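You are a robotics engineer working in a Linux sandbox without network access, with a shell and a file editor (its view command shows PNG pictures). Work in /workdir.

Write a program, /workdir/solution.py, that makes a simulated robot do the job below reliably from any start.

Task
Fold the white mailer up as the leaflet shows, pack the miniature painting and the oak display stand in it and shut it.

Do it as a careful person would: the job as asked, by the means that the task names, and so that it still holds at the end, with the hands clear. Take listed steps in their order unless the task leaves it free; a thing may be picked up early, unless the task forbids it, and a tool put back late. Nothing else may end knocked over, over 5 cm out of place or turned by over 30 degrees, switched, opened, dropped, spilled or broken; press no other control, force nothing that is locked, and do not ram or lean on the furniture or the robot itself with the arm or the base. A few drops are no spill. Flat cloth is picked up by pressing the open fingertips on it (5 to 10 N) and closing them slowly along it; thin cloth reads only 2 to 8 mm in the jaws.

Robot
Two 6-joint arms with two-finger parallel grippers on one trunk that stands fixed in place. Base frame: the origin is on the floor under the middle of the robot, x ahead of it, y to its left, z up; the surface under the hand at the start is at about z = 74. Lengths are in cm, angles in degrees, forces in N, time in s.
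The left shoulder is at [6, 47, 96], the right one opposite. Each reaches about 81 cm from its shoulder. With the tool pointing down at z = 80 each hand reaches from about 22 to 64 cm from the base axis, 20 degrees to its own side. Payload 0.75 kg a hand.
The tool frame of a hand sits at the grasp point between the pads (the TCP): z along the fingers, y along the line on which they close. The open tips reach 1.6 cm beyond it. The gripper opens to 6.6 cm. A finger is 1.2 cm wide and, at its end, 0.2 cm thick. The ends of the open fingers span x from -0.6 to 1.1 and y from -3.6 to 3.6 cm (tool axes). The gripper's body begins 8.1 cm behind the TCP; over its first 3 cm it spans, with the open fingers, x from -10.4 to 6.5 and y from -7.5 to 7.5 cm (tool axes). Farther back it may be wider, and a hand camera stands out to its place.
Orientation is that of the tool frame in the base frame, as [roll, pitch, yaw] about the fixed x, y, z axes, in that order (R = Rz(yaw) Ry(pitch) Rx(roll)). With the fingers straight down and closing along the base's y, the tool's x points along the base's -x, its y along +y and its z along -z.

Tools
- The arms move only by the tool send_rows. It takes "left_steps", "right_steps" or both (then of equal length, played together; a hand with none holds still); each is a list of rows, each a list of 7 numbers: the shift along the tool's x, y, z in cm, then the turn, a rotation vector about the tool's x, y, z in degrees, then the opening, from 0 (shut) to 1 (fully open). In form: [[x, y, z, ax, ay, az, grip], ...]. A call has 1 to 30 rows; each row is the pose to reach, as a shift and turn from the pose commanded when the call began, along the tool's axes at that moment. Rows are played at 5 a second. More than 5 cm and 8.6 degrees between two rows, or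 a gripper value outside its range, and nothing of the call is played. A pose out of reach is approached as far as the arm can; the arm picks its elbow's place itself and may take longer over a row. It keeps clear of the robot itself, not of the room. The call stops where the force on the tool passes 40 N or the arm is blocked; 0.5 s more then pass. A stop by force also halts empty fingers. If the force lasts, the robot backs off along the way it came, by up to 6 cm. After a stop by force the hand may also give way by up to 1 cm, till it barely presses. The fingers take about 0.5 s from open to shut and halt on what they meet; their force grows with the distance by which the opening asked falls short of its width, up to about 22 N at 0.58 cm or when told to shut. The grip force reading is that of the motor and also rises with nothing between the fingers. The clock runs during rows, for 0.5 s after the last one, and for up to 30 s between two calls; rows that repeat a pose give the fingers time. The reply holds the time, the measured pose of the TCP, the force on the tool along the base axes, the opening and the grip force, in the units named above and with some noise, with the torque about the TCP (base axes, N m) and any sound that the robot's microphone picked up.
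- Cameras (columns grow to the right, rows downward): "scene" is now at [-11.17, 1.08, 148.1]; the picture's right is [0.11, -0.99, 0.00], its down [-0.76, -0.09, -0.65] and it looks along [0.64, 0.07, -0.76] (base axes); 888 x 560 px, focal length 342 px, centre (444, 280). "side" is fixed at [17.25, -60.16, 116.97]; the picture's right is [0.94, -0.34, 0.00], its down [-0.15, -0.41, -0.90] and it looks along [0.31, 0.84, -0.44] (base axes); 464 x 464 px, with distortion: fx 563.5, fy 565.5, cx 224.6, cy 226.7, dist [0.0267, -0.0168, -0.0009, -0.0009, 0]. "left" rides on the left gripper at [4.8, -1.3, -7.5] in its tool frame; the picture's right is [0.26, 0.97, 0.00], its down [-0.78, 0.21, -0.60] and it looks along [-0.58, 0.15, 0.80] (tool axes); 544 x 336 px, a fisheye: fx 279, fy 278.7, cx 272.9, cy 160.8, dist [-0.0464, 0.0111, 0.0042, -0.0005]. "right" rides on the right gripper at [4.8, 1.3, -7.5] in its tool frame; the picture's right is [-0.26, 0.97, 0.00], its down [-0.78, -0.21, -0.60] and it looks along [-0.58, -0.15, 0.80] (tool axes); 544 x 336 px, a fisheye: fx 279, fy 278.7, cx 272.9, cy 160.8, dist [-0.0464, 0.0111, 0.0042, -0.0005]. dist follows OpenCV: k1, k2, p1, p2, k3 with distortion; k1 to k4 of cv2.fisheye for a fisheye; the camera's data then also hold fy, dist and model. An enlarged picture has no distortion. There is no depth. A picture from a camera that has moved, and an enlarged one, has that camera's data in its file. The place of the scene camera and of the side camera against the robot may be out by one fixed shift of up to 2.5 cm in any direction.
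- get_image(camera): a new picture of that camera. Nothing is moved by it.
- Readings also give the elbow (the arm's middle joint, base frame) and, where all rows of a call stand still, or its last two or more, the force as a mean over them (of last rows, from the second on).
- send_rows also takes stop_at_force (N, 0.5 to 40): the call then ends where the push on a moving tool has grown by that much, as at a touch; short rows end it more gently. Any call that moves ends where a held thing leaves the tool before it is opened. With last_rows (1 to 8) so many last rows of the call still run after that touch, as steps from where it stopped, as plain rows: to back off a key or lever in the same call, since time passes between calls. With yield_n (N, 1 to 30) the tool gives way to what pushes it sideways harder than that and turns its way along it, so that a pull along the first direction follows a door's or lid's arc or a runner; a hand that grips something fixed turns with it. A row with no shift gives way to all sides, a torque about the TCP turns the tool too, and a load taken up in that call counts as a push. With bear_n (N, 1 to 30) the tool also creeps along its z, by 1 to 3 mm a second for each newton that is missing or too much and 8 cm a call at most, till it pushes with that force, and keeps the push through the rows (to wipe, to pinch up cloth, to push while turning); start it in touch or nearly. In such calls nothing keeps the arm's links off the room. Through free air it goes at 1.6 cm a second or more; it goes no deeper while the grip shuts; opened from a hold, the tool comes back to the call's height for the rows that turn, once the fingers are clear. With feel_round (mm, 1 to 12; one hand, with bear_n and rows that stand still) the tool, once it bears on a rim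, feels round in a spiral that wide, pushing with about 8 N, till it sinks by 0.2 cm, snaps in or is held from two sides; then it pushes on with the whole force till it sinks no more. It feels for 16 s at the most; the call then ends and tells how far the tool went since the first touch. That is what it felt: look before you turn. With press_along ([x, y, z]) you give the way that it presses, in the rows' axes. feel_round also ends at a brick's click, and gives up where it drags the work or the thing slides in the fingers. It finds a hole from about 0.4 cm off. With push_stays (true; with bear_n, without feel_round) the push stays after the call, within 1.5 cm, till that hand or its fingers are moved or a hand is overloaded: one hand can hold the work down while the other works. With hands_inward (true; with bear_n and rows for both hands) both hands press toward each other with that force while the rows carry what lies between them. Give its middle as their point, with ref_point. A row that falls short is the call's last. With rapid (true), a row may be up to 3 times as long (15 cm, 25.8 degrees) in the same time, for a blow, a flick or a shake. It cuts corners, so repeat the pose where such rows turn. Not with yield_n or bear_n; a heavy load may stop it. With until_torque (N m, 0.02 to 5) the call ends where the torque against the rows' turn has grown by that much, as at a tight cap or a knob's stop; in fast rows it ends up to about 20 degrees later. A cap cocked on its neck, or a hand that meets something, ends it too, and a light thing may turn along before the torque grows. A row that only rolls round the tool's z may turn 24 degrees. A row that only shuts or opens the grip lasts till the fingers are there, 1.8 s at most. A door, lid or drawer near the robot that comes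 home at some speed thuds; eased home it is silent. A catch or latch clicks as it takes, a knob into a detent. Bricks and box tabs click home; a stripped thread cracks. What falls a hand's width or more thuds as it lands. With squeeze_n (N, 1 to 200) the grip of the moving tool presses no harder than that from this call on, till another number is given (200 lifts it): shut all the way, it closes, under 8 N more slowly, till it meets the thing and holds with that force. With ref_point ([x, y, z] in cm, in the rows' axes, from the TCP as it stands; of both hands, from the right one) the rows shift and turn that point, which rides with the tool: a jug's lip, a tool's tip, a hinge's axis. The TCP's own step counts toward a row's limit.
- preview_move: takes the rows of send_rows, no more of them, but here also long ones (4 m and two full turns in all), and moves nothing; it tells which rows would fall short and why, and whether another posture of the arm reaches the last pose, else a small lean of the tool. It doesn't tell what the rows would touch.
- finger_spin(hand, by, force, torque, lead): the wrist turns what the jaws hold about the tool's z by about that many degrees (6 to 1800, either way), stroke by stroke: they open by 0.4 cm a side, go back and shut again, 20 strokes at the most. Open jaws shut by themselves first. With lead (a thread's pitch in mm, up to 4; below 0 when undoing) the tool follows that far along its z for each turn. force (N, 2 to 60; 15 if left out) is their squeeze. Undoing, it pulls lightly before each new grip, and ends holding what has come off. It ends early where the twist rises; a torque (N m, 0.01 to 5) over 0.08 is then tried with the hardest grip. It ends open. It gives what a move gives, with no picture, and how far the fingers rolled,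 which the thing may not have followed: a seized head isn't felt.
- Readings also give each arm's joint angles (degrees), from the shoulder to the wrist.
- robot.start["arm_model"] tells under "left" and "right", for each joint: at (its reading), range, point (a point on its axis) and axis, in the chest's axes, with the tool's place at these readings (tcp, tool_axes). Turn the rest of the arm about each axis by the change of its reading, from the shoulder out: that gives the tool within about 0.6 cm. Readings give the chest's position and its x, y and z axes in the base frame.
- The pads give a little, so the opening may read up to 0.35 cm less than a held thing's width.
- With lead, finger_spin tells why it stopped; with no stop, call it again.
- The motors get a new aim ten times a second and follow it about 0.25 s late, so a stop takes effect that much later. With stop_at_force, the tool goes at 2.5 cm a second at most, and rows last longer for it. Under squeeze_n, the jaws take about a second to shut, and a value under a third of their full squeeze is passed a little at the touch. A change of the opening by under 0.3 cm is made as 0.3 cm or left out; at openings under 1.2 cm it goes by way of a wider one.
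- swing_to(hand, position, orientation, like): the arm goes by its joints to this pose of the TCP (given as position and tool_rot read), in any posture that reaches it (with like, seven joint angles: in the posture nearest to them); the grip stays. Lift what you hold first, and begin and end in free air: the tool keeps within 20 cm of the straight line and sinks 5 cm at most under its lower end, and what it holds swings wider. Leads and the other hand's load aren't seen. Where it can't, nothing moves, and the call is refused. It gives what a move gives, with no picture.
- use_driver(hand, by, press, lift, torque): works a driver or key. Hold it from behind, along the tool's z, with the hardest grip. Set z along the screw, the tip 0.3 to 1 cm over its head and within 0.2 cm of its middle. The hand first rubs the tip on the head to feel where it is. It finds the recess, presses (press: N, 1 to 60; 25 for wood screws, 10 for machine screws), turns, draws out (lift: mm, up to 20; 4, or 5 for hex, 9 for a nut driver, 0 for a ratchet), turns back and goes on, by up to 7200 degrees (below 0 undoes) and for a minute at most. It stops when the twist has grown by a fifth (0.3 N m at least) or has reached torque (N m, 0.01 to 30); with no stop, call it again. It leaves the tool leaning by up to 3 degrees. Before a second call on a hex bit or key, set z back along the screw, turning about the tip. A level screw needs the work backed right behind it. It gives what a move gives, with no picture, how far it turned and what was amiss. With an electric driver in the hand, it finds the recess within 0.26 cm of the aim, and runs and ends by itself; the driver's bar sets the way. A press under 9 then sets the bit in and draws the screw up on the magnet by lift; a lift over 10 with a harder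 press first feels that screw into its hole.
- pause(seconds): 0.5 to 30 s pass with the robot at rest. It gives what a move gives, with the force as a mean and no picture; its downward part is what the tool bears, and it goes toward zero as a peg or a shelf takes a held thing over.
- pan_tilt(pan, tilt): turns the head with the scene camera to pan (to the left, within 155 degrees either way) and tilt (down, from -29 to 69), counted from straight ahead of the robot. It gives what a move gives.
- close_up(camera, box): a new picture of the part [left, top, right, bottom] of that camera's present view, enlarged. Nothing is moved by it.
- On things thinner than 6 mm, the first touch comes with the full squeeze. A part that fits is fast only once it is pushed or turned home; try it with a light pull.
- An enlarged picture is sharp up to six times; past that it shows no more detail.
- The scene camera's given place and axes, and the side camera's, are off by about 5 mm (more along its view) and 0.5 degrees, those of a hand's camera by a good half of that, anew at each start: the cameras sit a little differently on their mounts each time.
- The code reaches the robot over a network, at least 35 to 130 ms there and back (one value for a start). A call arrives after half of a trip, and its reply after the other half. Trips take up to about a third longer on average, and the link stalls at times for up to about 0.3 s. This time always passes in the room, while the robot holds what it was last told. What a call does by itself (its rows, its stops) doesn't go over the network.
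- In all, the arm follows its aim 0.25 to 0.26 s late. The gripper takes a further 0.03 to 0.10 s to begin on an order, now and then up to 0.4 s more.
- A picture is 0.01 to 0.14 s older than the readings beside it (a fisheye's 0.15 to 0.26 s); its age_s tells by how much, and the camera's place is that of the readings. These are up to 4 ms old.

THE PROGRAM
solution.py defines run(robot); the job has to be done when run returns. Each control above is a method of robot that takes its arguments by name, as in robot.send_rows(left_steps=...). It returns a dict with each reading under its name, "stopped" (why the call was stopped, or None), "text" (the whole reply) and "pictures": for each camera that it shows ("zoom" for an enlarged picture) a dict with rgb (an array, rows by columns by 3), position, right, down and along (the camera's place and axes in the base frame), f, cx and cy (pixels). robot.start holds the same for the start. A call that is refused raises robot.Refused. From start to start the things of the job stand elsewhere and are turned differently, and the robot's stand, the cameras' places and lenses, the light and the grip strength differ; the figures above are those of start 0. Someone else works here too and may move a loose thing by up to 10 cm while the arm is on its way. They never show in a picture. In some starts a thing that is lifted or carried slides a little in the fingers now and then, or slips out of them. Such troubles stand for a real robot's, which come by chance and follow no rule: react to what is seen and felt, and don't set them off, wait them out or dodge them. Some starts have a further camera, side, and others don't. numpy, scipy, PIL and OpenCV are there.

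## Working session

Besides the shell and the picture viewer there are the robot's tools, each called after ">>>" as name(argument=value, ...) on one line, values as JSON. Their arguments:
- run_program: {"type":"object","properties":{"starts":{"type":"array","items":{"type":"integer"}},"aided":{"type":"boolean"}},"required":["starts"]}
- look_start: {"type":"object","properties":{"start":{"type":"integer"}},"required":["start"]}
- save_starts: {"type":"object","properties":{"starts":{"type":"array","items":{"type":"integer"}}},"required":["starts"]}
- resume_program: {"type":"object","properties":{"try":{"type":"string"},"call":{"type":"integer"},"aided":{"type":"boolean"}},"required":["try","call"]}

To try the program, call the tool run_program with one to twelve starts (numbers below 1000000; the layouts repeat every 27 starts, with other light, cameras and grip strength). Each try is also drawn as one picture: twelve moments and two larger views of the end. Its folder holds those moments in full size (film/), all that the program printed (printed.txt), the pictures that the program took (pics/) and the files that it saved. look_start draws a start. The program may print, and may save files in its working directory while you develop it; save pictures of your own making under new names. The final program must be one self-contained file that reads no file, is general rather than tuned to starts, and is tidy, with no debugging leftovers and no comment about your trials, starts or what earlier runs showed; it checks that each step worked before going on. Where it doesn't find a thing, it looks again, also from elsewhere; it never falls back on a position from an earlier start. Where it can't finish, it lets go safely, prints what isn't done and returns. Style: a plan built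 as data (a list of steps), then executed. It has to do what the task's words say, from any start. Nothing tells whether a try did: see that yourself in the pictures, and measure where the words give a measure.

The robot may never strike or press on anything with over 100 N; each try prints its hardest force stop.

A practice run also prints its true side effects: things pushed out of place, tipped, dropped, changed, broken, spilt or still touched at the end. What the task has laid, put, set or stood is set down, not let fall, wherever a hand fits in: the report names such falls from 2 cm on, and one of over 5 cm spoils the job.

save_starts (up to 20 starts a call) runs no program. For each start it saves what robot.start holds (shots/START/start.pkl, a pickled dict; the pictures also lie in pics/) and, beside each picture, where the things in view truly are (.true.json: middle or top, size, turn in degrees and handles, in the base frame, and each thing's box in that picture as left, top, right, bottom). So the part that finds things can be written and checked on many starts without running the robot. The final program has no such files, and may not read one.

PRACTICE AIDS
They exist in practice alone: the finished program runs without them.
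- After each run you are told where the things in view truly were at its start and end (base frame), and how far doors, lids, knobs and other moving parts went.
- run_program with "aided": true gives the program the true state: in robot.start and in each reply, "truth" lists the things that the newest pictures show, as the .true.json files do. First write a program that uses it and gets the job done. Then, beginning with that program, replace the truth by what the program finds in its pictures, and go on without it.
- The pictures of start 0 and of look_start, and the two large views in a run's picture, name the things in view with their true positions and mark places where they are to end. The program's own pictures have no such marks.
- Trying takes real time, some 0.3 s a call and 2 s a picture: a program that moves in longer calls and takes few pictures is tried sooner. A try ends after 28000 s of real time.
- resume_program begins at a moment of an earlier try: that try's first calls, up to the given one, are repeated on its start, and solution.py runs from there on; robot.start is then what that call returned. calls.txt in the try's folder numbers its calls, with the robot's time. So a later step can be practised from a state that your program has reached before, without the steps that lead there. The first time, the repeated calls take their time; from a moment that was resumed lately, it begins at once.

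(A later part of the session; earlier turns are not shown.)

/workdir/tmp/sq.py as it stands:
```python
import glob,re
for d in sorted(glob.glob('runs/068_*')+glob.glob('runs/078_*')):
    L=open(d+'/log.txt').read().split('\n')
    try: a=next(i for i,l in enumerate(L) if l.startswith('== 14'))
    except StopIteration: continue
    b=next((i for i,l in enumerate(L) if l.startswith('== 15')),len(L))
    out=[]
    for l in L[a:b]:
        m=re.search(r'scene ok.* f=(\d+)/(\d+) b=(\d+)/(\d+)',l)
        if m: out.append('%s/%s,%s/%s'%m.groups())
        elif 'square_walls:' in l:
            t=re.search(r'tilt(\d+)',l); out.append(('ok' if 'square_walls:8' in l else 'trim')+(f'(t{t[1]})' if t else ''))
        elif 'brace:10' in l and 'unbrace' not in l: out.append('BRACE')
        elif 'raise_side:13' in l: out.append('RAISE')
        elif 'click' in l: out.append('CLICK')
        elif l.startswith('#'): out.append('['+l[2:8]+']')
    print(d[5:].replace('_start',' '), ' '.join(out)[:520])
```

```bash
cd /workdir && cat dev/fold.py
```

```text
# ---------------------------------------------------------------- folding
PULL = 0.41                                                   # degrees that a bracing hand tilts by, for each degree of the back wall
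SINK = 0.056                                                  # cm that its fingertips then sink by, at the least
TRADE = 0.25                                                  # degrees that the front wall then gives way by
BRACED = np.array([87, 87.9])                                 # the angles of the front and back walls between which a side fits best


class Folder(Hands):
    def begin(self):
        """Finds the mailer, and learns each arm's errors by looking at it from several sides."""
        self.stow()
        self.call('pan_tilt', pan=8, tilt=52)
        self.scene = self.call('get_image', camera='scene')['pictures']['scene']
        for hand in HANDS:
            self.find_mount(hand)
        self.survey()
        for hand in HANDS:
            s, looks = SIDE[hand], 0
            self.swing(hand, self.away(hand))
            for ahead, forward, outward, spin in ((0, 0, 15, 0), (4, -35, 15, 50), (0, 30, 30, -50), (6, -15, 45, 0)):
                R = frame([-np.tan(np.radians(forward)), s*np.tan(np.radians(outward)), -1], rot('z', spin)@[-0.5, -s, 0])
                self.travel({hand: Aim(np.array([34+ahead, 9-s*11, TABLE+10]), R)})
                looks += self.look(hand)
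            self.aside(hand)
            if looks < 2:
                raise Failed(f'the {hand} hand does not see the mailer')

    def straddle(self, hand, name, crease, out, length, x, goal):
        """Lifts a flap off the table: one finger stands just inside its crease, the other grips its edge, and the hand rolls.

        It does so again till the flap has been at the goal."""
        arm, R, wide = self.arms[hand], frame(-UP, x), min(OPEN, length+0.8)
        side, axis = -int(np.sign(R[:, 1]@out)), np.cross(out, UP)

        def at(roll, z=THICK, gap=wide, **more):
            return self.aim(np.array([*crease, z])-0.35*out, turn(roll*axis)@R, gap, side, **more)

        def height(finger):
            return arm.now().tip(finger)[2]
        self.travel({hand: at(0, 7)})
        self.move({hand: at(0, 3)}, free=True)
        self.confirm(hand, {name: 5})
        self.land([hand], lambda _, z, push: at(3, z, push=push))
        self.move({hand: at(3, push=12)})
        drop = height(side)                                   # from the card to the table, as the two fingers feel it
        self.move({hand: at(-6, wide*sind(6), push=12)}, spin=3)
        drop = np.clip(drop-height(-side)-0.04, -0.2, 0.7)
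        level = -np.degrees(drop/wide)
        for _ in range(5):
            angle = self.angle(name)
            grip, push, bite = 0.2+length*cosd(angle), 16 if angle < 15 else 8, 0.7 if angle < 15 else 1.5 if angle < 30 else 0.8
            self.move({hand: at(level, push=push)}, spin=3)
            if angle < 15:
                level += np.degrees((height(side)-height(-side)-drop)/wide)
            self.move({hand: at(level, gap=grip, bite=bite, push=push)}, squeeze_n=10, hold=2)
            while angle >= 30 and grip > THICK and arm.squeeze < 6.5:
                grip = max(THICK, min(grip, arm.gap)-0.6)
                angle = np.degrees(np.arccos((grip-THICK)/length))
                self.move({hand: at(level, gap=grip, bite=bite, push=push)}, hold=1)
            roll = min(goal-angle, 52)+level
            self.move({hand: [at(roll*f, gap=max(grip-less, THICK), bite=more, push=push*ease)
                              for f, less, more, ease in ((0.3, 0.05, bite, 1), (0.6, 0.15, 1.5, 0.8), (1, 0.4, 1.5, 0.7))]}, spin=3)
            held, upright = arm.squeeze > 3, angle > 60
            self.wait(CREEP*upright)
            self.move({hand: [replace(at(0, push=3), R=arm.aim.R), at(level, push=3)]})
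            self.state[name] = rest(angle+roll) if upright else 0.45*(angle+roll) if held else angle
            if not held or angle+roll > goal-11:
                break
        self.rise(hand, height=10)

    def lift_side(self, hand):
        self.straddle(hand, f'{hand} inner', (SIDE[hand]*15.92, 0), SIDE[hand]*X, 5.48, Y, 53)

    def lift_wing(self):
        self.straddle('left', 'left wing', (-8.18, 17.6), -X, 4.92, Y, 40)

    def lift_front(self, goal):
        self.straddle('left', 'front', (6, -HINGE), -Y, WALL, -X, goal)

    def fold_front(self, angle=141):
        def grip(front, gap=THICK, out=0., push=0.):
            return self.across('front', (5.5, -HINGE-2), (sind(4), cosd(4)), -X, gap, out, push, front=front)
        above = self.aim([5.5, -HINGE-2, 8], frame(-UP, -X))
        self.travel({'left': above})
        self.confirm('left', {'front': 5})
        start = max(self.angle('front'), 69)
        self.move({'left': [above.shifted(-6*UP), grip(start, 3.)]}, free=True)
        self.pinch('left', grip(start))
        self.move({'left': [grip(front, push=5) for front in span(start, angle)]}, spin=3)
        self.wait(CREEP)
        self.move({'left': [grip(front, push=3) for front in span(angle, 84)]})
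        self.state['front'] = 82
        self.move({'left': grip(84, 2.5)}, hold=1)
        self.move({'left': grip(84, 2.5, 9)})

    def raise_back(self, angle=100):
        """One finger slides in under the lifted wing, and raises the lid and with it the back wall."""
        def fork(twist, back, up):
            return frame([1, -back, -up], rot('x', twist)@-Y)

        def under(x, z, push=0.):
            return self.aim([x, 14.8, z], fork(0, 0, 0.65), OPEN, side, push)

        def arc(start, end):
            keys = [(back, (-7.7, 14.6), fork(*tool)) for back, *tool in ((18, 5, 0, 0.65), (40, 30, 0.1, 0.6), (65, 55, 0.15, 0.5), (100, 80, 0.05, 0.45))]
            return self.arc('back', keys, start, end, gap=OPEN, side=side)
        side, start = -int(np.sign(fork(0, 0, 0.65)[2, 1])), self.angle('back')
        self.hold('right', (3, -1.6), pose(1, 0, -13, 90), 16, OPEN)
        self.travel({'left': under(-15, 5)})
        if start < 15:
            self.land(['left'], lambda _, z, push: under(-15, z, push), 0)
            self.track('left', [under(*at) for at in ((-15, 0.9), (-14, 0.7), (-12.3, 0.45), (-10.5, 0.35), (-8.9, 0.35), (-8.6, 1.5), (-7.9, 2.2))])
        else:
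            self.move({'left': self.beside(arc(start-10, angle)[0], [-8, 0, 1], [0, 0, 0])})
        self.move({'left': arc(max(20, start-10), angle)}, step=1.)
        self.firm('left')
        self.wait(CREEP)
        self.state['back'] = rest(angle+4)
        self.move({'left': arc(angle, 45)+self.beside(arc(angle, 45)[-1], [-9, 0.5, 4])})
        self.rise(*HANDS)

    def fold_back(self, angle=143):
        """The lid is taken from the side and swung over the floor; the other hand holds the floor till the lid needs its room."""
        def grip(back, gap=THICK, out=0.):
            lid = self.angle('lid') if gap > THICK else np.interp(back, [85, 112], [0, -7])
            return self.across('lid', (-6.8, 15.3), (cosd(33), -sind(33)), Y, gap, out, np.interp(back, [85, 105], [0, 3]), back=back, lid=lid)
        self.hold('right', (1, -1.2), pose(1, 3, -21, 90))
        start = self.angle('back')
        self.travel({'left': grip(start, 5.5, 9)})
        self.move({'left': grip(start, 5.5)}, free=True)
        self.pinch('left', grip(start))
        self.move({'left': [grip(back) for back in span(start, 112)]})
        self.move({'right': self.beside(self.arms['right'].aim.eased(), [0, 0, 0], [0.5, -2.5, 7.5], [22, -5, 11])}, step=3.)
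        self.move({'left': [grip(back) for back in span(112, angle)]})
        self.wait(CREEP)
        self.move({'left': [grip(back) for back in span(angle, 83)]})
        self.state.update(back=82, lid=0)
        self.move({'left': grip(83, 5.5)}, hold=1)
        self.move({'left': grip(83, 5.5, 9)})

    def flatten_wing(self, angle=-24):
        """The wing that was lifted is bent back, or it would stand in the way of the side wall."""
        def grip(wing, gap=THICK, out=0.):
            return self.across('left wing', (-10.9, 17.9), (cosd(33), -sind(33)), Y, gap, out, **{'left wing': wing})
        self.steady('right')
        start = self.angle('left wing')
        self.travel({'left': grip(start, 4., 6)})
        self.move({'left': grip(start, 4.)}, free=True)
        self.pinch('left', grip(start))
        self.move({'left': [grip(wing) for wing in span(start, angle)]})
        self.wait(3)
        self.move({'left': [grip(wing) for wing in span(angle, -3)]})
        self.state['left wing'] = -3
        self.move({'left': grip(-3, 3.)}, hold=1)
        self.move({'left': grip(-3, 3., 6)})
        self.rise('right')

    def fold_ears(self, hand, angle=140):
        s = SIDE[hand]
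        self.steady(OTHER[hand])
        for end, e, tools in (('back', 1, [(50, -13, -88), (43, -22, -90), (47, -28, -100)]), ('front', -1, [(42, 0, 0), (45, -7, 0), (45, -8, 0)])):
            name, keys = f'{hand} {end} ear', [(a, (s*13., e*8.3), pose(s, *tool)) for a, tool in zip((0, 70, 140), tools)]
            if self.angle(name) > 76:
                continue
            path = self.arc(name, keys, self.angle(name)-3, angle)
            high, *near = self.beside(path[0], [s*6, e*1.5, 8], [s*4, e*1.5, 3], [0, e*1.2, 0])
            self.travel({hand: high})
            self.move({hand: near}, free=True)
            self.move({hand: path}, step=1.)
            self.firm(hand)
            self.wait(CREEP)
            self.state[name] = rest(angle)
            path = self.arc(name, keys, angle, rest(angle)-12)
            self.move({hand: path}, step=1.5)
            self.move({hand: self.beside(path[-1], [s*2, 0, 1], [s*6, 0, 7])})
        self.rise(*HANDS)

    def brace(self, hand):
        """Holds both walls upright: the hand's camera block bears on the front wall, and the fingers pull the back ear down."""
        s, y = SIDE[hand], -5.72

        def at(y, tilt, gap, up=0., push=0.):
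            R = pose(s, 0, -tilt, -90)
            return self.aim([s*(8.99+0.3*(gap > THICK)), y, 5.7+up]-R@BLOCK, R, gap, push=push, bite=1.5*(gap <= THICK))
        for _ in range(3):
            clear, tilt = -HINGE-1.3-WALL*cosd(self.angle('front')), 45.5+PULL*max(86-self.angle('back'), 0)
            self.steady(OTHER[hand])
            self.travel({hand: [at(clear, tilt, 3.6, 6), at(clear, tilt, 3.6)]})
            self.move({hand: at(y, tilt, 3.6)}, step=0.6)
            self.pinch(hand, at(y, tilt, THICK), 9)
            self.move({hand: at(y, 45.5, THICK, push=4)}, step=0.3, spin=2)
            self.pinch(hand, self.arms[hand].aim)
            self.rise(OTHER[hand])
            self.aside(OTHER[hand])
            if self.square_walls(hand, (2.6, 2)):
                return
            y += np.clip(0.1*(BRACED-[*map(self.angle, WALLS)])@[1, TRADE], -0.6, 0.6)
            self.unbrace(hand)
            self.state.update(dict.fromkeys(WALLS, 82))
        raise Failed('the front and back walls do not stand upright')

    def square_walls(self, hand, room):
        """Tells if the braced walls stand so that a side fits between them. A back wall that leans out is pulled further up."""
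        for _ in range(6):
            self.move({hand: replace(self.arms[hand].now(), gap=THICK, bite=1.5)})      # told to stay where it is, the arm does not creep on
            if not self.measure((*WALLS, f'{OTHER[hand]} outer')):
                raise Failed('the mailer is not where it was')
            short = BRACED-[*map(self.angle, WALLS)]
            if np.all(np.abs(short) < room):
                return True
            if short@[-TRADE, 1] < 0.8:
                break
            self.pull_ear(hand, short@[-TRADE, 1])
        return False

    def pull_ear(self, hand, degrees):
        """The bracing hand tilts about its camera block and draws back, bit by bit, till its fingertips have sunk enough."""
        arm, R = self.arms[hand], turn(-1.5*PULL*self.axes[:, 0])
        low = arm.now().at[2]-SINK*degrees
        while arm.now().at[2] > low+0.03 and np.linalg.norm(arm.miss(arm.aim)) < 1.6:
            block = arm.aim.at+arm.aim.R@BLOCK
            self.move({hand: replace(arm.aim, at=block+R@(arm.aim.at-block)-0.06*self.axes[:, 1], R=R@arm.aim.R)})

    def unbrace(self, hand):
        aim = self.arms[hand].aim.eased()
        self.move({hand: [aim, aim.eased(gap=3., bite=0.)]}, hold=2)
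        self.move({hand: self.beside(self.arms[hand].aim, [0, -2.3, 0.5], [0, -2.6, 8])})

    def raise_side(self, hand):
        """The lower finger of the open hand goes in under the inner wall, and lifts the whole side against the ears."""
        s, R = SIDE[hand], pose(SIDE[hand], 47, -10, -90)
        side = -int(np.sign(R[2, 1]))

        def under(x, z):
            return self.aim([s*x, -1.8, z], R, OPEN, side)

        def lift(start, end):
            return [self.against(f'{hand} inner', 31, (s*17.92, -1.8), R, OPEN, side, **{f'{hand} outer': outer, f'{hand} top': 5})
                    for outer in span(start, end)]
        self.travel({hand: under(24, 6)})
        self.move({hand: under(22.6, 0.9)}, free=True)
        self.move({hand: [under(17.6, 0.9), *lift(8, 88)]}, step=1.)
        self.wait(3)
        self.state.update({f'{hand} outer': 43, f'{hand} top': 1, f'{hand} inner': 24})
        path = lift(88, 25)
        self.move({hand: [*path, path[-1].shifted(-7*path[-1].R[:, 2])]})
        self.aside(hand)

    def side_path(self, hand, shapes, y):
        """Aims for a fingertip on the inner wall. A shape holds the three creases' angles, the hand's lean, the tip's distance from the inner
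        crease, its push inward and down, and the room that the other finger leaves behind the outer wall."""
        s, aims = SIDE[hand], []
        for i in np.arange(0, len(shapes)-0.9, 1/3):
            outer, top, inner, tilt, reach, inward, down, spare = (np.interp(i, range(len(shapes)), v) for v in shapes.T)
            R, creases = pose(s, tilt, np.interp(tilt, [8, 30], [-24, -10]), -90), {f'{hand} outer': outer, f'{hand} top': top}
            aim = self.against(f'{hand} inner', inner, (s*(15.92+reach), y), R, side=int(np.sign(-s*R[0, 1])), **creases)
            axes, origin = placed({**self.state, **creases})[f'{hand} outer']
            behind = np.max(aim.side*(aim.at-origin-np.array([[s*15.22, 0, -THICK/2], [s*13, 0, -THICK/2]])@axes.T)@aim.R[:, 1])
            aims.append(replace(aim, gap=float(np.clip(behind+spare, 3*(outer < 89 and spare > 0.5), OPEN)), push=self.axes@[-s*inward, 0, -down]))
        return aims

    def roll_side(self, hand):
        """One finger rolls the inner wall over the ears and down."""
        shapes = np.array([(0, 0, 0, 52, 1.5, 0, 0, 1), (65, 4, 28, 42, 1.5, 1, 0, 1), (90, 5, 30, 32, 1.5, 2, 1, 1),
                           (91, 15, 52, 26, 1.5, 7, 4, 1), (91, 45, 55, 20, 1.8, 6, 6, 0.8), (91, 72, 58, 14, 2.4, 3, 6, 0.5),
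                           (90, 88, 58, 8, 3.5, 0, 4, 0.3), (90, 92, 62, 2, 5., 0, 2, 0.2)])
        shapes[:, :3] = np.maximum(shapes[:, :3], [self.angle(f'{hand} {part}')-less for part, less in (('outer', 4), ('top', 0), ('inner', 0))])
        if self.angle(f'{hand} top') > 15:                    # the inner wall lies too flat to be pushed inward: the other finger has to do it
            shapes[1:4, 7] = 0.1
        path = self.side_path(hand, shapes, -1.2)
        self.travel({hand: self.beside(path[0], [SIDE[hand]*5, 0, 5], [SIDE[hand]*2, 0, 0.5])})
        for part in (path[:13], path[13:16], path[16:19], path[19:]):
            self.move({hand: part}, step=1., squeeze_n=12)

    def side_grip(self, hand, gap, z=1.5, **more):
        return self.aim([SIDE[hand]*8.97, -1.2, z], pose(SIDE[hand], 0, -23, -90), gap, **more)

    def clamp_side(self, hand):
        """Squeezes the rolled side low down; a little higher, if its tabs jam on the floor."""
        for z in (1.5, 1.7, 1.9, 2.2):
            self.grip(hand, self.side_grip(hand, 0.9, z, bite=1.), 22)
            if self.arms[hand].gap < 1.05:
                return

    def press_home(self, hand):
        """Drags the clamped inner wall down till its tabs click into the slots."""
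        for again in range(3):
            if again:
                self.clamp_side(hand)
            aim = self.arms[hand].aim
            for push in (9, 13, 16, 16):
                if hand not in self.locked:
                    self.move({hand: aim.shifted(-0.4*UP, push=-push*UP)}, hold=1)
                    self.wait(3)
            self.move({hand: [aim, self.side_grip(hand, 2.5)]}, hold=1)
            if hand in self.locked:
                return

    def fold_side(self, hand):
        """Raises a side, rolls it in and clamps it, while the other hand keeps the front and back walls upright."""
        holder = OTHER[hand]
        hold, free = (self.hold_box, self.free_box) if holder in self.locked else (self.brace, self.unbrace)
        hold(holder)
        for _ in range(3):
            if self.measure([f'{hand} outer']) and self.angle(f'{hand} outer') > 26:
                break
            self.raise_side(hand)
        else:
            raise Failed(f'the {hand} side does not stay up')
        if holder not in self.locked and not self.square_walls(holder, (3.2, 2.9)):
            raise Failed('the front and back walls do not stay upright')
        self.roll_side(hand)
        self.clamp_side(hand)
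        free(holder)

    def lock_side(self, hand):
        s, self.locking = SIDE[hand], hand
        self.locked.discard(hand)
        if self.angle(f'{hand} outer') < 80:
            self.fold_side(hand)
        else:
            self.travel({hand: self.side_grip(hand, 3.5, 10)})
            self.confirm(hand)
            self.move({hand: self.side_grip(hand, 3.5)}, free=True)
            self.clamp_side(hand)
        self.press_home(hand)
        self.state.update(zip(family(f'{hand} outer'), LOCKED), **dict.fromkeys(EARS[hand], 90))
        wide = self.beside(self.side_grip(hand, OPEN), [s*0.5, -1.3, 3])[0]
        self.move({hand: [wide, *self.beside(wide.shifted(-7*wide.R[:, 2]), [s*1.5, 0, 0])]})

    def fold_tuck(self, angle=110):
        """The tuck flap is only bent, not held, so that its spring will keep the lid shut."""
        def grip(tuck, gap=THICK, out=0.):
            return self.across('tuck', (5.6, 25.6), (-cosd(10), -sind(10)), Y, gap, out, tuck=tuck)
        self.hold_box('left')
        start, end = self.angle('tuck'), 0.45*angle
        self.travel({'right': grip(start, 4., 6)})
        self.move({'right': grip(start, 4.)}, free=True)
        self.pinch('right', grip(start))
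        self.move({'right': [grip(tuck) for tuck in (*span(start, angle), angle, angle, *span(angle, end))]})
        self.state['tuck'] = end
        self.move({'right': grip(end, 3.)}, hold=1)
        self.move({'right': grip(end, 3., 7)})
        self.free_box('left')

    def bend_wing(self, hand, angle=120):
        s, name = SIDE[hand], f'{hand} wing'

        def grip(wing, gap=THICK, out=0.):
            return self.across(name, (s*10.9, 17.9), (-s*cosd(24), -sind(24)), -Y, gap, out, **{name: wing})
        away, near = self.away(hand), grip(self.angle(name), 4.)
        high = replace(near, at=away.at+(HAND+TIP[2])*(near.R-away.R)[:, 2])
        self.aside(*HANDS)
        self.swing(hand, high, flipped=True)
        self.press_side(OTHER[hand], -1)
        start = self.angle(name)
        self.move({hand: grip(start, 4., 6)}, step=3., free=True)
        self.move({hand: grip(start, 4.)}, free=True)
        self.pinch(hand, grip(start))
        self.move({hand: [grip(wing) for wing in span(start, angle)]})
        self.wait(CREEP)
        self.state[name] = rest(angle)
        self.move({hand: [grip(wing) for wing in span(angle, rest(angle))]})
        self.move({hand: grip(rest(angle), 3.)}, hold=1)
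        self.move({hand: [grip(rest(angle), 3., 6), high]}, step=3., spin=7.5)
        self.leave(OTHER[hand])
        self.aside(OTHER[hand])
        self.swing(hand, away)

    def fold_wing(self, hand, angle=160):
        """Squeezes a wing onto the lid, with one fingertip on the wing and the other behind the lid."""
        s, name, R = SIDE[hand], f'{hand} wing', pose(SIDE[hand], 62, 0, 180)

        def squeeze(wing, off=0.):
            axes, origin = placed(self.state)['lid']
            aim = self.against(name, wing, (s*12.1, 17.6), R, side=-int(np.sign(R[1, 1])), off=off)
            return replace(aim, gap=float(np.clip((aim.at-origin)@axes[:, 2]+THICK/2+np.interp(wing, [100, 135], [0.8, 0]), 0, OPEN)))
        self.hold_box(OTHER[hand])
        start = self.angle(name)
        self.travel({hand: squeeze(start, 5)})
        self.move({hand: squeeze(start, 1)}, free=True)
        for a, b in ((start, max(start, 90)), (max(start, 90), 130), (130, angle)):
            self.move({hand: [squeeze(wing) for wing in span(a, b, 7)]}, step=1., squeeze_n=22)
        self.wait(CREEP)
        aim = self.arms[hand].aim
        behind = replace(aim, at=aim.tip(-aim.side), side=-aim.side, gap=OPEN-0.6)
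        self.move({hand: [behind, *self.beside(replace(behind, gap=OPEN), [0, 0.6, 0], [0, 0.6, 0], [s*10, 0.6, 2])]})
        self.state[name] = rest(angle)
        self.free_box(OTHER[hand])

    def cup(self, lid, tuck):
        """The left hand with one finger on the lid and the other on the tuck flap."""
        panels, spots = placed({**self.state, 'lid': lid, 'tuck': tuck}), {'lid': (-1.5, 19.5), 'tuck': (-1.5, 25.3)}
        ends = {name: panels[name][1]+panels[name][0]@[*spot, 0] for name, spot in spots.items()}
        for _ in range(3):
            across = unit((ends['tuck']-ends['lid'])@self.axes*[0, 1, 1])
            R = frame(cosd(58)*np.cross(X, across)+sind(58)*X, X)
            side = int(np.sign(R[:, 1]@across))
            on_lid = self.against('lid', lid, spots['lid'], R, side=-side, tuck=tuck)
            ends = {'lid': on_lid.at, 'tuck': self.against('tuck', tuck, spots['tuck'], R, side=side, lid=lid).at}
        return replace(on_lid, gap=np.linalg.norm(ends['tuck']-ends['lid']))

    def steer_tuck(self):
        """Swings the lid down with the tuck flap bent well in behind the front wall."""
        path = [self.cup(max(lid, self.angle('lid')+2), tuck) for lid, tuck in (
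            (12, 80), (21, 90), (30, 100), (38, 110), (45, 121), (52, 133), (58, 136), (63, 135), (67, 126), (70, 115))]
        inward = unit(path[0].R[:, 2]@self.axes*[0, 1, 1])
        self.travel({'left': self.beside(path[0], -7*inward-3*X)})
        for part in (path[:1], path[1:3], path[3:5], path[5:7], path[7:8], path[8:]):
            self.move({'left': part}, step=1.)

    def shut(self):
        """Once the tuck flap is in, its finger rolls away, and the other presses the lid home."""
        cupped = self.cup(70, 115)

        def press(lid, rolled=1, gap=OPEN, **more):
            R = blend(self.axes.T@cupped.R, pose(-1, 50, -8, 180), rolled)
            return self.against('lid', lid, (-1.5, 19.5), R, gap, cupped.side, **more)
        self.press_side('right', 1)
        if self.angle('lid') < 62:
            self.steer_tuck()
            self.move({'left': [press(72, 0.45, 4.1, force=2), press(74, 0.85, 5., force=2), press(77, force=2)]}, step=0.7)
        else:
            self.travel({'left': press(self.angle('lid'), off=5)})
        for lid, force in ((85, 2), (91, 3), (91, 10)):
            self.move({'left': press(lid, force=force)}, step=0.7)
        self.wait(CREEP)
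        proud = -self.arms['left'].miss(self.arms['left'].aim)[2]
        self.state.update(lid=90, tuck=90)
        self.rise('left')
        self.leave('right')
        if proud > 0.7:
            raise Failed(f'the lid stays {proud:.1f} cm open')
```

```bash
cd /workdir && cat dev/mk.sh && timeout 500 python3 dev/mock.py 4 14 16 2>&1 | tail -20; cat dev/plan.py
```

```text
#!/bin/sh
# mk.sh final | mk.sh dev ['extra python'] [RUN_START]: builds solution.py; with RUN_START (e.g. 061_start4) embeds its checkpoints
cd /workdir; cat dev/core.py dev/vis.py dev/eyes.py dev/hands.py dev/fold.py dev/plan.py > solution.py
[ "$1" = dev ] && { cat dev/dbg.py >> solution.py; echo "$2" >> solution.py; }
[ -n "$3" ] && python3 - $3 <<'P'
import sys,pickle,base64,zlib
d='/workdir/runs/'+sys.argv[1]; raw=open(d+'/ckpt.pkl','rb').read(); ck=pickle.loads(raw)
open('/workdir/solution.py','a').write(f"\nimport base64, zlib\nSAVED = pickle.loads(zlib.decompress(base64.b64decode({base64.b64encode(zlib.compress(raw))!r})))\n")
calls=[l.split() for l in open(d+'/calls.txt') if l[0].isdigit()]
print(sys.argv[1], '; '.join(f"{v[0]}@{min((c for c in calls if 'pause' in ' '.join(c)),key=lambda c:abs(float(c[1])-t))[0]}" for t,v in list(ck.items())))
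P
python3 -m py_compile solution.py
start 4 step 14 t=717: hands 1.9 @rise:2
start 4 step 16 t=769: hands 2.3 @roll_side:11


# ---------------------------------------------------------------- packing
LOW_GRIP = 0.45                                               # height of the fingertips beside a thing that is taken


class Job(Folder):
    load = None                                               # the thing in a hand

    def find(self, thing):
        """Where a thing lies. It is sought with the hands aside, then with them out of view, then by its hand's camera."""
        state = self.spot(thing, 'scene')
        if not state:
            self.stow()
            state = self.spot(thing, 'scene')
        for x in (34, 46, 54):
            if not state:
                self.swing(thing.hand, Aim(np.array([x, thing.parking[1], TABLE+20]), frame([0.3, 0, -1], -X)))
                state = self.spot(thing, thing.hand)
        if not state:
            raise Failed(f'the {thing.name} cannot be found')
        self.aside(*HANDS)
        return state

    def over_thing(self, state, grip, out=0., up=0., **more):
        """The aim for taking a thing, drawn back by out and raised by up; grip gives the tool's axes in the thing's frame."""
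        R = rot('z', state['yaw'])@grip
        return Aim(np.array([state['x'], state['y'], TABLE+LOW_GRIP+up])-out*R[:, 2], R, **more)

    def take(self, thing, state, grip):
        hand, arm, width = thing.hand, self.arms[thing.hand], thing.size[1]
        self.travel({hand: self.over_thing(state, grip, 8, 3)})
        for out in (8, 4):
            self.move({hand: self.over_thing(state, grip, out)}, free=True)
            seen = self.spot(thing, hand, state)
            if not seen or np.hypot(seen['x']-state['x'], seen['y']-state['y']) > 2.5:
                raise Failed(f'the {thing.name} is not where it was')
            state.update(seen, yaw=(seen['yaw']-state['yaw']+90) % 180-90+state['yaw'])
        self.move({hand: self.over_thing(state, grip, 2.2)}, free=True)
        self.move({hand: self.over_thing(state, grip)}, step=0.7)
        if arm.miss(arm.aim)[2] < -0.7:
            raise Failed(f'a finger came down on the {thing.name}')
        self.grip(hand, self.over_thing(state, grip, gap=width, bite=1.5), 16)
        self.load = thing
        self.check_grip()

    def check_grip(self):
        thing = self.load
        if abs(self.arms[thing.hand].gap-thing.size[1]+0.1) > 0.45:
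            self.load = None
            raise Failed(f'the {thing.name} is not in the hand')

    def let_go(self, gap):
        hand, self.load = self.load.hand, None
        self.move({hand: replace(self.arms[hand].now(), gap=gap)}, hold=2)
        self.move({hand: self.arms[hand].aim.shifted(3*UP)}, step=1.)
        self.rise(hand, height=12)

    def set_down(self):
        """Puts what is held on the table, beside the mailer."""
        hand = self.load.hand
        aim = self.arms[hand].aim.eased()
        x = SIDE[hand]*(aim.at-self.origin)@self.axes[:, 0]
        if x < 20 and self.angle('front') > 20:
            self.rise(hand, height=9)
            self.move({hand: self.beside(self.arms[hand].aim, [SIDE[hand]*(20-x), -2, 0])})
        aim = self.arms[hand].aim
        self.move({hand: aim.shifted((TABLE+LOW_GRIP-aim.at[2])*UP)}, step=1.)
        self.let_go(OPEN)

    def packing_grip(self, thing, state):
        """The grip that will lay a thing in the mailer from front to back, and how cramped it is where the thing lies."""
        grips = [rot('z', turned)@pose(SIDE[thing.hand], 0, -15, 90) for turned in (90, -90)]
        cramps = [self.arms[thing.hand].cramp(*(self.over_thing(state, grip, out) for out in (9, 0))) for grip in grips]
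        return grips[np.argmin(cramps)], min(cramps)

    def park(self, thing):
        """Moves a thing, just above the table, to where the folding leaves it alone and it is easy to take."""
        hand, state = thing.hand, self.find(thing)
        inmost = np.min(-SIDE[hand]*(np.concatenate(thing.faces(state))[:, 1]-thing.parking[1]))
        if inmost > -2 and self.packing_grip(thing, state)[1] < 0.3:
            return

        def carry(grip, turned):
            ends = [[state[k] for k in PLACE], [*thing.parking, state['yaw']+turned]]
            return [self.over_thing(dict(zip(PLACE, at)), grip, 0, 1.5, gap=thing.size[1], bite=1.5) for at in np.linspace(*ends, 12)]

        def cost(way):
            along, across, spin, turned = way
            cramp = self.arms[hand].cramp(*carry(pose(1, along, across, spin), turned))
            return cramp+abs(along)/300+abs(across)/40+abs(turned)/1000
        ways = product((0, 15, -15, 30, -30, 40, -40), (0, 10, -10), (0, 180), (-state['yaw'] % 180, -state['yaw'] % 180-180))
        *lean, turned = min(ways, key=cost)
        self.take(thing, state, pose(1, *lean))
        self.rise(hand, height=LOW_GRIP+1.5)
        path = carry(pose(1, *lean), turned)
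        self.move({hand: path}, free=True)
        self.check_grip()
        self.move({hand: path[-1].shifted(-1.5*UP)}, step=0.5)
        self.let_go(OPEN)

    def in_box(self, state):
        x, y, _ = (np.array([state['x'], state['y'], TABLE])-self.origin)@self.axes
        return abs(x) < 8.5 and abs(y) < 5.5

    def pack(self, thing):
        hand, s, state = thing.hand, SIDE[thing.hand], self.find(thing)
        if self.in_box(state):
            return
        if self.packing_grip(thing, state)[1] > 1:
            self.park(thing)
            self.aside(hand)
            state = self.find(thing)
        self.take(thing, state, self.packing_grip(thing, state)[0])

        def at(x, y, z):
            return self.aim([x, y, z], pose(s, 0, -15, 90), thing.size[1], bite=1.5)
        x, y = thing.seat
        self.rise(hand, height=3)
        self.check_grip()
        ways = (self.arms[hand].aim, at(s*24.5, -6, 4))
        self.travel({hand: [*(replace(aim, R=frame(-UP, aim.R[:, 0])) for aim in ways), at(s*21, -4, 4)]})      # upright, it needs less room to turn
        self.check_grip()
        self.move({hand: [at(s*18, -4, 8.5), at(s*13, -3, 9)]}, step=3., free=True)
        self.confirm(hand)
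        self.move({hand: at(x, -2, 8.5)}, free=True)
        y -= self.slide(thing)
        self.move({hand: at(x, y, 7.5)}, step=1., free=True)
        self.check_grip()
        self.move({hand: at(x, y, LOW_GRIP+THICK)}, step=0.7)
        if self.arms[hand].miss(self.arms[hand].aim)[2] < -1.3:
            raise Failed(f'the {thing.name} does not go down into the mailer')
        self.let_go(thing.size[1]+0.6)
        self.aside(hand)
        self.survey()
        if not self.in_box(self.find(thing)):
            raise Failed(f'the {thing.name} is not in the mailer')

    def slide(self, thing):
        """How far a thing that is held over the mailer sits toward the lid in the jaws."""
        view, tip = self.view(thing.hand, self.picture(thing.hand))[0], self.arms[thing.hand].now().at
        state = dict(zip('xyz', tip+(thing.size[2]/2-LOW_GRIP)*UP), yaw=self.state['yaw']+90)
        state = thing.fit(view, state, dict(x=0.3, y=0.3, z=0.2, yaw=1, pitch=4))
        return (thing.pose(state)[0]-tip)@self.axes[:, 1]

    def retreat(self):
        """Sets down what is held and takes the hands away, the one that moved last first."""
        for hand in self.order[::-1]:
            for _ in range(3):
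                try:
                    if self.load and self.load.hand == hand:
                        self.set_down()
                    self.withdraw(hand)
                    break
                except Failed as trouble:
                    print(f'Taking the {hand} hand away: {trouble}')


# ---------------------------------------------------------------- the plan
@dataclass
class Step:
    what: str
    do: Callable
    args: tuple = ()
    station: tuple = None                                     # x, y and yaw that the mailer needs for it
    goal: dict = field(default_factory=dict)                  # the least angles at which creases have to stay after it
    also: tuple = ()                                          # other creases that it may move
    most: float = 180                                         # the angle that the goal's creases must not stay over
    tabs: tuple = ()                                          # the side whose tabs have to be heard to click


PAINTING = Thing('miniature painting', (10, 5, 1.8), 0., 'left', (42, 49), (-2.75, 0.6))
STAND = Thing('oak display stand', (7, 4.2, 1.7), -0.48, 'right', (48, -25.5), (3.2, 0.8))
NEAR, TURNED, MIDDLE = (33, 1, -90), (33.3, 9, -65), (37.5, 4, -90)
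TRIES = 5
PLAN = [
    Step('find the mailer', Job.begin),
    Step('move the stand clear of the folding', Job.park, (STAND,)),
    Step('move the painting clear of the folding', Job.park, (PAINTING,)),
    Step('lift the left side off the table', Job.lift_side, ('left',), NEAR, {'left inner': 15}),
    Step('lift the right side off the table', Job.lift_side, ('right',), NEAR, {'right inner': 15}),
    Step('lift the left wing off the table', Job.lift_wing, (), TURNED, {'left wing': 5}),
    Step('lift the front wall off the table', Job.lift_front, (53,), TURNED, {'front': 6}),
    Step('raise the front wall', Job.lift_front, (116,), TURNED, {'front': 52}),
    Step('fold the front wall up', Job.fold_front, (), TURNED, {'front': 72}),
    Step('raise the back wall', Job.raise_back, (), TURNED, {'back': 48}),
    Step('fold the back wall up', Job.fold_back, (), MIDDLE, {'back': 76}, ('front',)),
    Step('flatten the left wing again', Job.flatten_wing, (), MIDDLE, {'left wing': -15}, WALLS, 3),
    Step('fold the right ears in', Job.fold_ears, ('right',), MIDDLE, dict.fromkeys(EARS['right'], 75), WALLS),
    Step('fold the left ears in', Job.fold_ears, ('left',), MIDDLE, dict.fromkeys(EARS['left'], 75), WALLS),
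    Step('fold and lock the left side', Job.lock_side, ('left',), MIDDLE, {'left outer': 82}, WALLS+EARS['right'], tabs=('left',)),
    Step('push the right ears back in', Job.fold_ears, ('right',), MIDDLE, dict.fromkeys(EARS['right'], 75), WALLS),
    Step('fold and lock the right side', Job.lock_side, ('right',), MIDDLE, {'right outer': 82}, WALLS, tabs=('right',)),
    Step('pack the painting', Job.pack, (PAINTING,), MIDDLE),
    Step('pack the stand', Job.pack, (STAND,), MIDDLE),
    Step('fold the tuck flap', Job.fold_tuck, (), MIDDLE, {'tuck': 35}, ('lid',)),
    Step('bend the right wing', Job.bend_wing, ('right',), MIDDLE, {'right wing': 58}, ('lid',)),
    Step('bend the left wing', Job.bend_wing, ('left',), MIDDLE, {'left wing': 58}, ('lid',)),
    Step('fold the right wing in', Job.fold_wing, ('right',), MIDDLE, {'right wing': 88}, ('lid', 'tuck')),
    Step('fold the left wing in', Job.fold_wing, ('left',), MIDDLE, {'left wing': 88}, ('lid', 'tuck')),
    Step('shut the lid', Job.shut, (), MIDDLE, {'lid': 86})]


def carry_out(job, step):
    """Does a step, and does it again till it is seen to have worked. Tells whether it has."""
    creases = [name for name in PANELS if name in (*step.also, *step.goal)]

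    def short():
        return ([f'the {name} is at {job.angle(name):.0f} degrees' for name, least in step.goal.items() if not least <= job.angle(name) <= step.most]
                + [f'the {side} tabs have not clicked' for side in step.tabs if side not in job.locked])
    for attempt in range(TRIES):
        try:
            if attempt and job.scene:
                job.survey(creases)
            if short() or not step.goal:
                job.anchor()
                if step.station:
                    job.place(step.station)
                step.do(job, *step.args)
                job.aside(*HANDS)
                job.survey(creases)
            if short():
                raise Failed(', '.join(short()))
            return True
        except Failed as trouble:
            print(f'Try {attempt+1} to {step.what}: {trouble}')
            job.retreat()
    return False


def run(robot):
    job = Job(robot)
    for i, step in enumerate(PLAN):
        if not carry_out(job, step):
            print('Not done:', '; '.join(left.what for left in PLAN[i:]))
            return
    print('The mailer is folded, packed and shut.')
```

```bash
cd /workdir && cat dev/dbg.py; python3 tmp/sq.py
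```

```text
# ---- debugging aids (never in the final file)
import pickle, builtins, sys, traceback
say = builtins.print
def log(*a):
    with open('log.txt', 'a') as f: say(*a, file=f)
def print(*a): say(*a); log('#', *a)
np.set_printoptions(precision=2, suppress=True, linewidth=200)
def vec(v, n=2): return ','.join(f'{c:.{n}f}' for c in v)
def abbr(name): return ''.join({'left': 'L', 'right': 'R', 'front': 'f', 'back': 'b', 'ear': 'E', 'outer': 'out', 'inner': 'in', 'wing': 'W'}.get(w, w) for w in name.split())
TRUE, SHOWN, ITEMS = {}, {}, {}
def absorb(reply):
    for t in reply.get('truth', []):
        if t['name'] == 'white mailer': TRUE.update(x=t['centre'][0], y=t['centre'][1], yaw=t['yaw'], tilt=t['tilt'])
        elif 'now' in t: TRUE[t['name'][13:].replace('wall top', 'top').replace(' wall', '').replace('lid wing', 'wing').replace(' flap', '')] = t['now']
        elif t['name'] in ('miniature painting', 'oak display stand'): ITEMS[t['name']] = t
def brief():
    out = []
    if 'x' in TRUE:
        b = np.array([TRUE['x'], TRUE['y'], TRUE['yaw']/5, TRUE['tilt']/3])
        if np.abs(b-SHOWN.get('box', 99)).max() > 0.19: SHOWN['box'] = b; out.append(f"box {TRUE['x']},{TRUE['y']},{TRUE['yaw']:.0f}"+(f" tilt{TRUE['tilt']}" if TRUE['tilt'] else ''))
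    out += [f'{abbr(k)}={v:.0f}' for k, v in sorted(TRUE.items()) if k in PANELS and abs(v-SHOWN.get(k, 0)) > 1.5 and not SHOWN.update({k: v})]
    for k, t in ITEMS.items():
        b = np.array([*t['centre'], t['yaw']/10, t['tilt']/10])
        if np.abs(b-SHOWN.get(k, 999)).max() > 0.15: SHOWN[k] = b; out.append(f"{k.split()[-1]} {vec(t['centre'], 1)},{t['yaw']:.0f}"+(f" tilt{t['tilt']}" if t['tilt'] else ''))
    return ' '.join(out)
def wrap(cls, name):
    def deco(f):
        old = getattr(cls, name); setattr(cls, name, lambda self, *a, **k: f(old, self, *a, **k))
    return deco
def caller():
    f = sys._getframe(2); names = []
    while f and len(names) < 2:
        if f.f_code.co_name not in ('<lambda>', '_', 'travel', 'move', '<dictcomp>', 'run', 'carry_out'): names.append(f.f_code.co_name+(f':{f.f_lineno-f.f_code.co_firstlineno}' if not names else ''))
        f = f.f_back
    return '<'.join(names[:1])
@wrap(Rig, 'call')
def _(old, self, control, **k):
    r = old(self, control, **k); absorb(r)
    notes = [l[:170] for l in r.get('text', '').split('\n') if 'heard' in l or 'stopped in' in l or 'out of reach' in l or 'left the tool' in l]
    if notes or r.get('stopped'): log('  !', control, notes or r['stopped'][:170])
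    if r.get('pictures') and control in ('get_image', 'close_up'): self.shots = getattr(self, 'shots', 0)+1
    return r
def hands(job, names):
    out = []
    for h in names:
        a = job.arms[h]; n = a.now(); B, o = (job.axes, job.origin) if job.state else (np.eye(3), np.zeros(3))
        out.append(f"{h[0]} {vec((n.tip(a.aim.side)-o)@B)}{f' o{n.tip(-a.aim.side)[2]-o[2]:.2f}' if a.aim.side else ''} m{vec(a.miss(a.aim)@B, 1)} gap{a.gap} g{a.squeeze:.0f} F{vec(a.reading('contact_force')@B, 0)}")
    return ' | '.join(out)
@wrap(Rig, 'move')
def _(old, self, ways, **k):
    who = caller()
    try: old(self, ways, **k)
    finally: log(f"{self.last['time']:.0f}", who, hands(self, ways), brief())
@wrap(Rig, 'wait')
def _(old, self, seconds):
    old(self, seconds)
    if seconds > 1: log('  wait', brief())
LAST = {}
@wrap(Shape, 'snap')
def _(old, self, *a):
    LAST['fit'] = f = old(self, *a); LAST['best'] = max(f.hits, LAST.get('best', 0))
    if f.hits == LAST['best']: LAST['top'] = (f.hits, f.share, [f.state.get(k, 0) for k in CAMERA])
    return f
@wrap(Eyes, 'look')
def _(old, self, camera, creases={}, *a):
    LAST['best'] = 0; ok = old(self, camera, creases, *a); hits, share, err = LAST['top']
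    log(f"  look#{self.shots} {camera} {'ok' if ok else 'NO'} {hits} {share:.2f} err {vec(err)} at {vec([self.state[k] for k in PLACE])}"
        + (f" off {vec([self.state[k]-TRUE[k] for k in PLACE], 1)}" if 'x' in TRUE else ''),
        *(f"{abbr(k)}={self.state.get(k, 0):.0f}/{TRUE.get(k, np.nan):.0f}" for k in creases))
    return ok
@wrap(Eyes, 'picture')
def _(old, self, camera, *a):
    p = old(self, camera, *a)
    SHOTS[self.shots] = dict(camera=camera, state=dict(self.state), true=dict(TRUE), items=dict(ITEMS), job=snapshot(self), last={k: v for k, v in self.last.items() if k not in ('pictures', 'text', 'truth')})
    return p
@wrap(Eyes, 'touched')
def _(old, self, hand, height):
    a = self.arms[hand]; z = a.now().tip(a.aim.side)[2]; old(self, hand, height); log(f'  touched {hand} {z-TABLE:.2f} -> {a.now().tip(a.aim.side)[2]-TABLE:.2f}')
@wrap(Job, 'slide')
def _(old, self, thing):
    v = old(self, thing); log(f'  slide#{self.shots} {v:.2f}'); return v
@wrap(Eyes, 'find_mount')
def _(old, self, hand):
    old(self, hand); log('  mount', hand, LAST['fit'].hits, self.mounts[hand][:3])
@wrap(Eyes, 'spot')
def _(old, self, thing, camera, near=None):
    st = old(self, thing, camera, near); t = ITEMS.get(thing.name)
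    log(f'  spot#{self.shots} {thing.name.split()[-1]} {camera}', st and f"{vec([st[k] for k in PLACE])} {LAST['fit'].hits} {LAST['fit'].share:.2f}", t and f"true {vec(t['centre'], 1)},{t['yaw']:.0f}")
    return st
SHOTS, CKPT = {}, {}
def snapshot(job):
    return pickle.dumps(({k: v for k, v in job.__dict__.items() if k not in ('robot', 'last', 'arms', 'scene', 'load')},
                         job.scene and {k: v for k, v in job.scene.items() if k != 'rgb'},
                         {h: {k: (v.__dict__ if k == 'aim' else v) for k, v in a.__dict__.items() if k != 'rig'} for h, a in job.arms.items()}))
def restore(job, raw):
    own, scene, arms = pickle.loads(raw); job.__dict__.update(own); job.scene = scene and {**scene, 'rgb': np.zeros((560, 888, 3))}
    for h, d in arms.items(): job.arms[h].__dict__.update({**d, 'aim': Aim(**d['aim'])})
def run(robot):
    job = Job(robot); first = 0; absorb(robot.start)
    if robot.start['time'] > 0.05:
        t = max(k for k in SAVED if k < robot.start['time']+3); first, raw = SAVED[t]; restore(job, raw); job.shots = 0
        CKPT.update({k: v for k, v in SAVED.items() if k <= t}); log('resumed', t, robot.start['time'])
        if abs(t-robot.start['time']) > 5:
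            for a in job.arms.values(): a.aim = a.now(); a.command = (*a.read(), a.gap/OPEN)
            job.anchor(); job.survey([n for n in PANELS if n in (*PLAN[first].also, *PLAN[first].goal)])
    try:
        for i, step in list(enumerate(PLAN))[first:globals().get('UNTIL')]:
            job.wait(0.5); CKPT[round(job.last['time'], 1)] = (i, snapshot(job)); pickle.dump(CKPT, open('ckpt.pkl', 'wb')); log('==', i, step.what, f"t={job.last['time']:.0f}")
            if not carry_out(job, step):
                print('Not done:', i, step.what); break
        else:
            print('All done.'); job.wait(0.5); CKPT[round(job.last['time'], 1)] = (i+1, snapshot(job))
        if job.state: job.picture('scene', None, 20)
    except Exception:
        print(traceback.format_exc()[-900:])
    finally:
        pickle.dump(SHOTS, open('shots.pkl', 'wb')); pickle.dump(CKPT, open('ckpt.pkl', 'wb'))
        log('end', ' '.join(f'{abbr(k)}={v:.0f}' for k, v in TRUE.items()))
068 152 BRACE 87/87,83/83 trim(t1) 87/86,86/85 87/86,86/85 RAISE 87/88,86/85 CLICK 87/87,89/87
068 181 BRACE 85/85,83/83 trim 85/85,84/83 trim 85/85,85/84 trim 85/85,85/85 trim 85/85,86/85 85/85,86/85 RAISE 85/85,86/86 CLICK 86/87,89/87
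068 200 BRACE 87/87,83/82 trim 86/86,86/85 87/86,85/85 RAISE 85/86,87/86 CLICK 87/87,89/87
068 213 BRACE 88/88,79/78 trim 88/88,83/82 trim 87/86,88/87 87/86,88/87 RAISE 87/88,89/88 CLICK 87/88,90/88
068 241 BRACE 88/88,80/78 trim 87/88,85/83 trim 86/86,90/89 86/86,91/89 RAISE 86/86,92/90 83/84,81/84 [Try 1 ] 83/84,81/84 BRACE 91/92,85/83 trim(t1) 92/92,84/83 trim 90/90,90/89 91/90,90/89 [Try 2 ] 83/83,81/80 BRACE 91/92,84/82 trim 90/91,86/85 91/91,86/85 84/84,85/83
068 27 BRACE 86/87,83/82 trim 86/87,84/83 trim(t1) 87/87,84/83 trim 86/87,88/86 87/87,87/86 RAISE 86/87,89/88 CLICK 87/88,91/90
068 274 BRACE 90/90,77/75 trim 88/87,84/82 trim 86/86,89/88 86/86,88/88 RAISE 86/86,89/88 CLICK 87/88,91/89
068 305 BRACE 91/91,78/77 trim 90/90,82/82 trim 88/88,88/87 89/88,87/87 RAISE 88/88,89/88 CLICK 88/88,90/89
068 58 BRACE 91/91,79/78 trim 91/91,83/82 trim 90/90,90/89 90/90,90/89 RAISE 89/90,90/90 CLICK 89/89,91/91
068 59 BRACE 87/88,84/83 trim 87/87,87/86 87/87,88/86 RAISE 87/88,88/87 CLICK 86/88,90/88
068 8 BRACE 89/88,82/80 trim 88/88,85/84 trim 87/87,89/88 88/87,89/89 RAISE 87/87,90/89 CLICK 88/88,91/90
068 88 BRACE 87/87,81/79 trim 86/87,84/83 trim 86/86,88/87 86/86,88/87 RAISE 86/86,89/89 CLICK 88/88,92/91
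078 1015 BRACE 86/86,87/87 ok 85/85,88/88 RAISE 85/86,88/87 85/86,89/87 ok CLICK [Try 1 ] 87/87,89/87
078 1043 BRACE 89/89,79/79 trim 88/88,85/85 trim 87/87,89/89 ok 88/88,89/88 RAISE 87/88,89/88 87/88,89/88 ok CLICK 87/88,89/88
078 1071 BRACE 90/90,74/74 trim 87/86,84/84 trim 86/85,91/92 trim 85/85,92/92 trim 85/84,92/92 trim 84/84,92/92 trim(t1) 83/83,91/92 trim(t3) BRACE 93/92,81/81 trim 93/92,84/85 trim 92/91,88/88 trim 91/91,91/92 BRACE 89/88,82/82 trim 89/87,85/85 trim(t1) 89/87,86/87 ok 88/87,86/87 RAISE 89/89,87/86 89/89,87/86 ok CLICK 88/88,89/87
078 1099 BRACE 88/88,78/77 trim 85/85,86/85 ok 85/85,86/85 RAISE 86/87,86/85 87/87,86/85 ok CLICK 87/87,89/88
078 1127 BRACE 88/88,78/78 trim 87/87,82/82 trim 86/85,87/88 ok 86/86,87/88 RAISE 85/86,88/87 85/86,89/87 ok CLICK 87/87,89/87
078 1155 BRACE 88/89,80/79 trim(t1) 88/89,83/83 trim 88/88,88/87 ok 88/88,88/87 RAISE 87/88,88/87 87/88,89/87 ok CLICK 87/87,89/87
078 1183 BRACE 90/91,77/75 trim(t2) 92/91,77/76 trim 87/87,89/89 ok 87/87,91/90 RAISE 87/88,91/89 87/88,91/89 trim(t1) 85/88,91/89 trim(t2) 84/88,91/89 trim(t4) 83/88,91/89 trim(t6) 80/87,91/89 trim(t8) 79/87,92/89 trim(t11) 76/87,93/88 trim(t16) [Try 1 ] 83/84,80/79 BRACE 80/80,85/84 trim(t1) 79/80,84/84 trim 80/80,85/84 trim(t1) 78/80,86/84 trim(t2) 76/80,87/84 trim(t4) 72/80,87/84 trim(t7) 68/80,87/83 trim(t8) BRACE 91/92,81/80 trim(t2) 93/92,81/80 trim(t4) 96/92,81/80 trim(t3) 93/92,85/84 trim 83/84,86/84 BRACE 91/92,83
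078 1211 BRACE 87/87,82/81 trim 87/87,85/84 trim 86/86,86/85 ok 86/86,87/86 RAISE 88/88,87/86 88/88,87/86 ok CLICK 86/87,90/87
078 1239 BRACE 87/87,79/78 trim 88/87,80/80 trim 86/85,85/86 trim 86/85,89/90 ok 85/84,91/92 RAISE 85/85,91/90 84/85,92/90 trim(t2) 83/85,92/90 trim(t4) 80/85,92/90 trim(t7) 78/85,93/90 trim(t11) [Try 1 ] 83/83,81/80 BRACE [Try 2 ] 76/76,77/76 BRACE 86/86,83/82 trim 87/87,84/82 trim 87/87,85/84 trim 86/87,86/85 ok 86/87,87/85 86/87,87/85 ok CLICK 87/87,89/87
078 1267 BRACE 91/91,79/78 trim 89/89,87/85 ok 89/89,87/85 RAISE 90/90,87/85 89/90,87/85 ok CLICK 89/90,90/88
078 1295 BRACE 89/90,77/76 trim 89/89,78/77 trim 86/86,87/86 ok 85/86,87/86 RAISE 85/86,87/86 85/86,88/86 ok CLICK 87/87,89/87
078 1324 BRACE 88/88,81/81 trim(t1) 89/88,83/82 trim 88/88,86/85 ok 87/88,86/85 RAISE 88/88,86/85 88/88,86/85 ok(t1) CLICK 88/89,89/88
```

```bash
cd /workdir && sh dev/mk.sh dev 'UNTIL=15'
```

```text
(no output)
```

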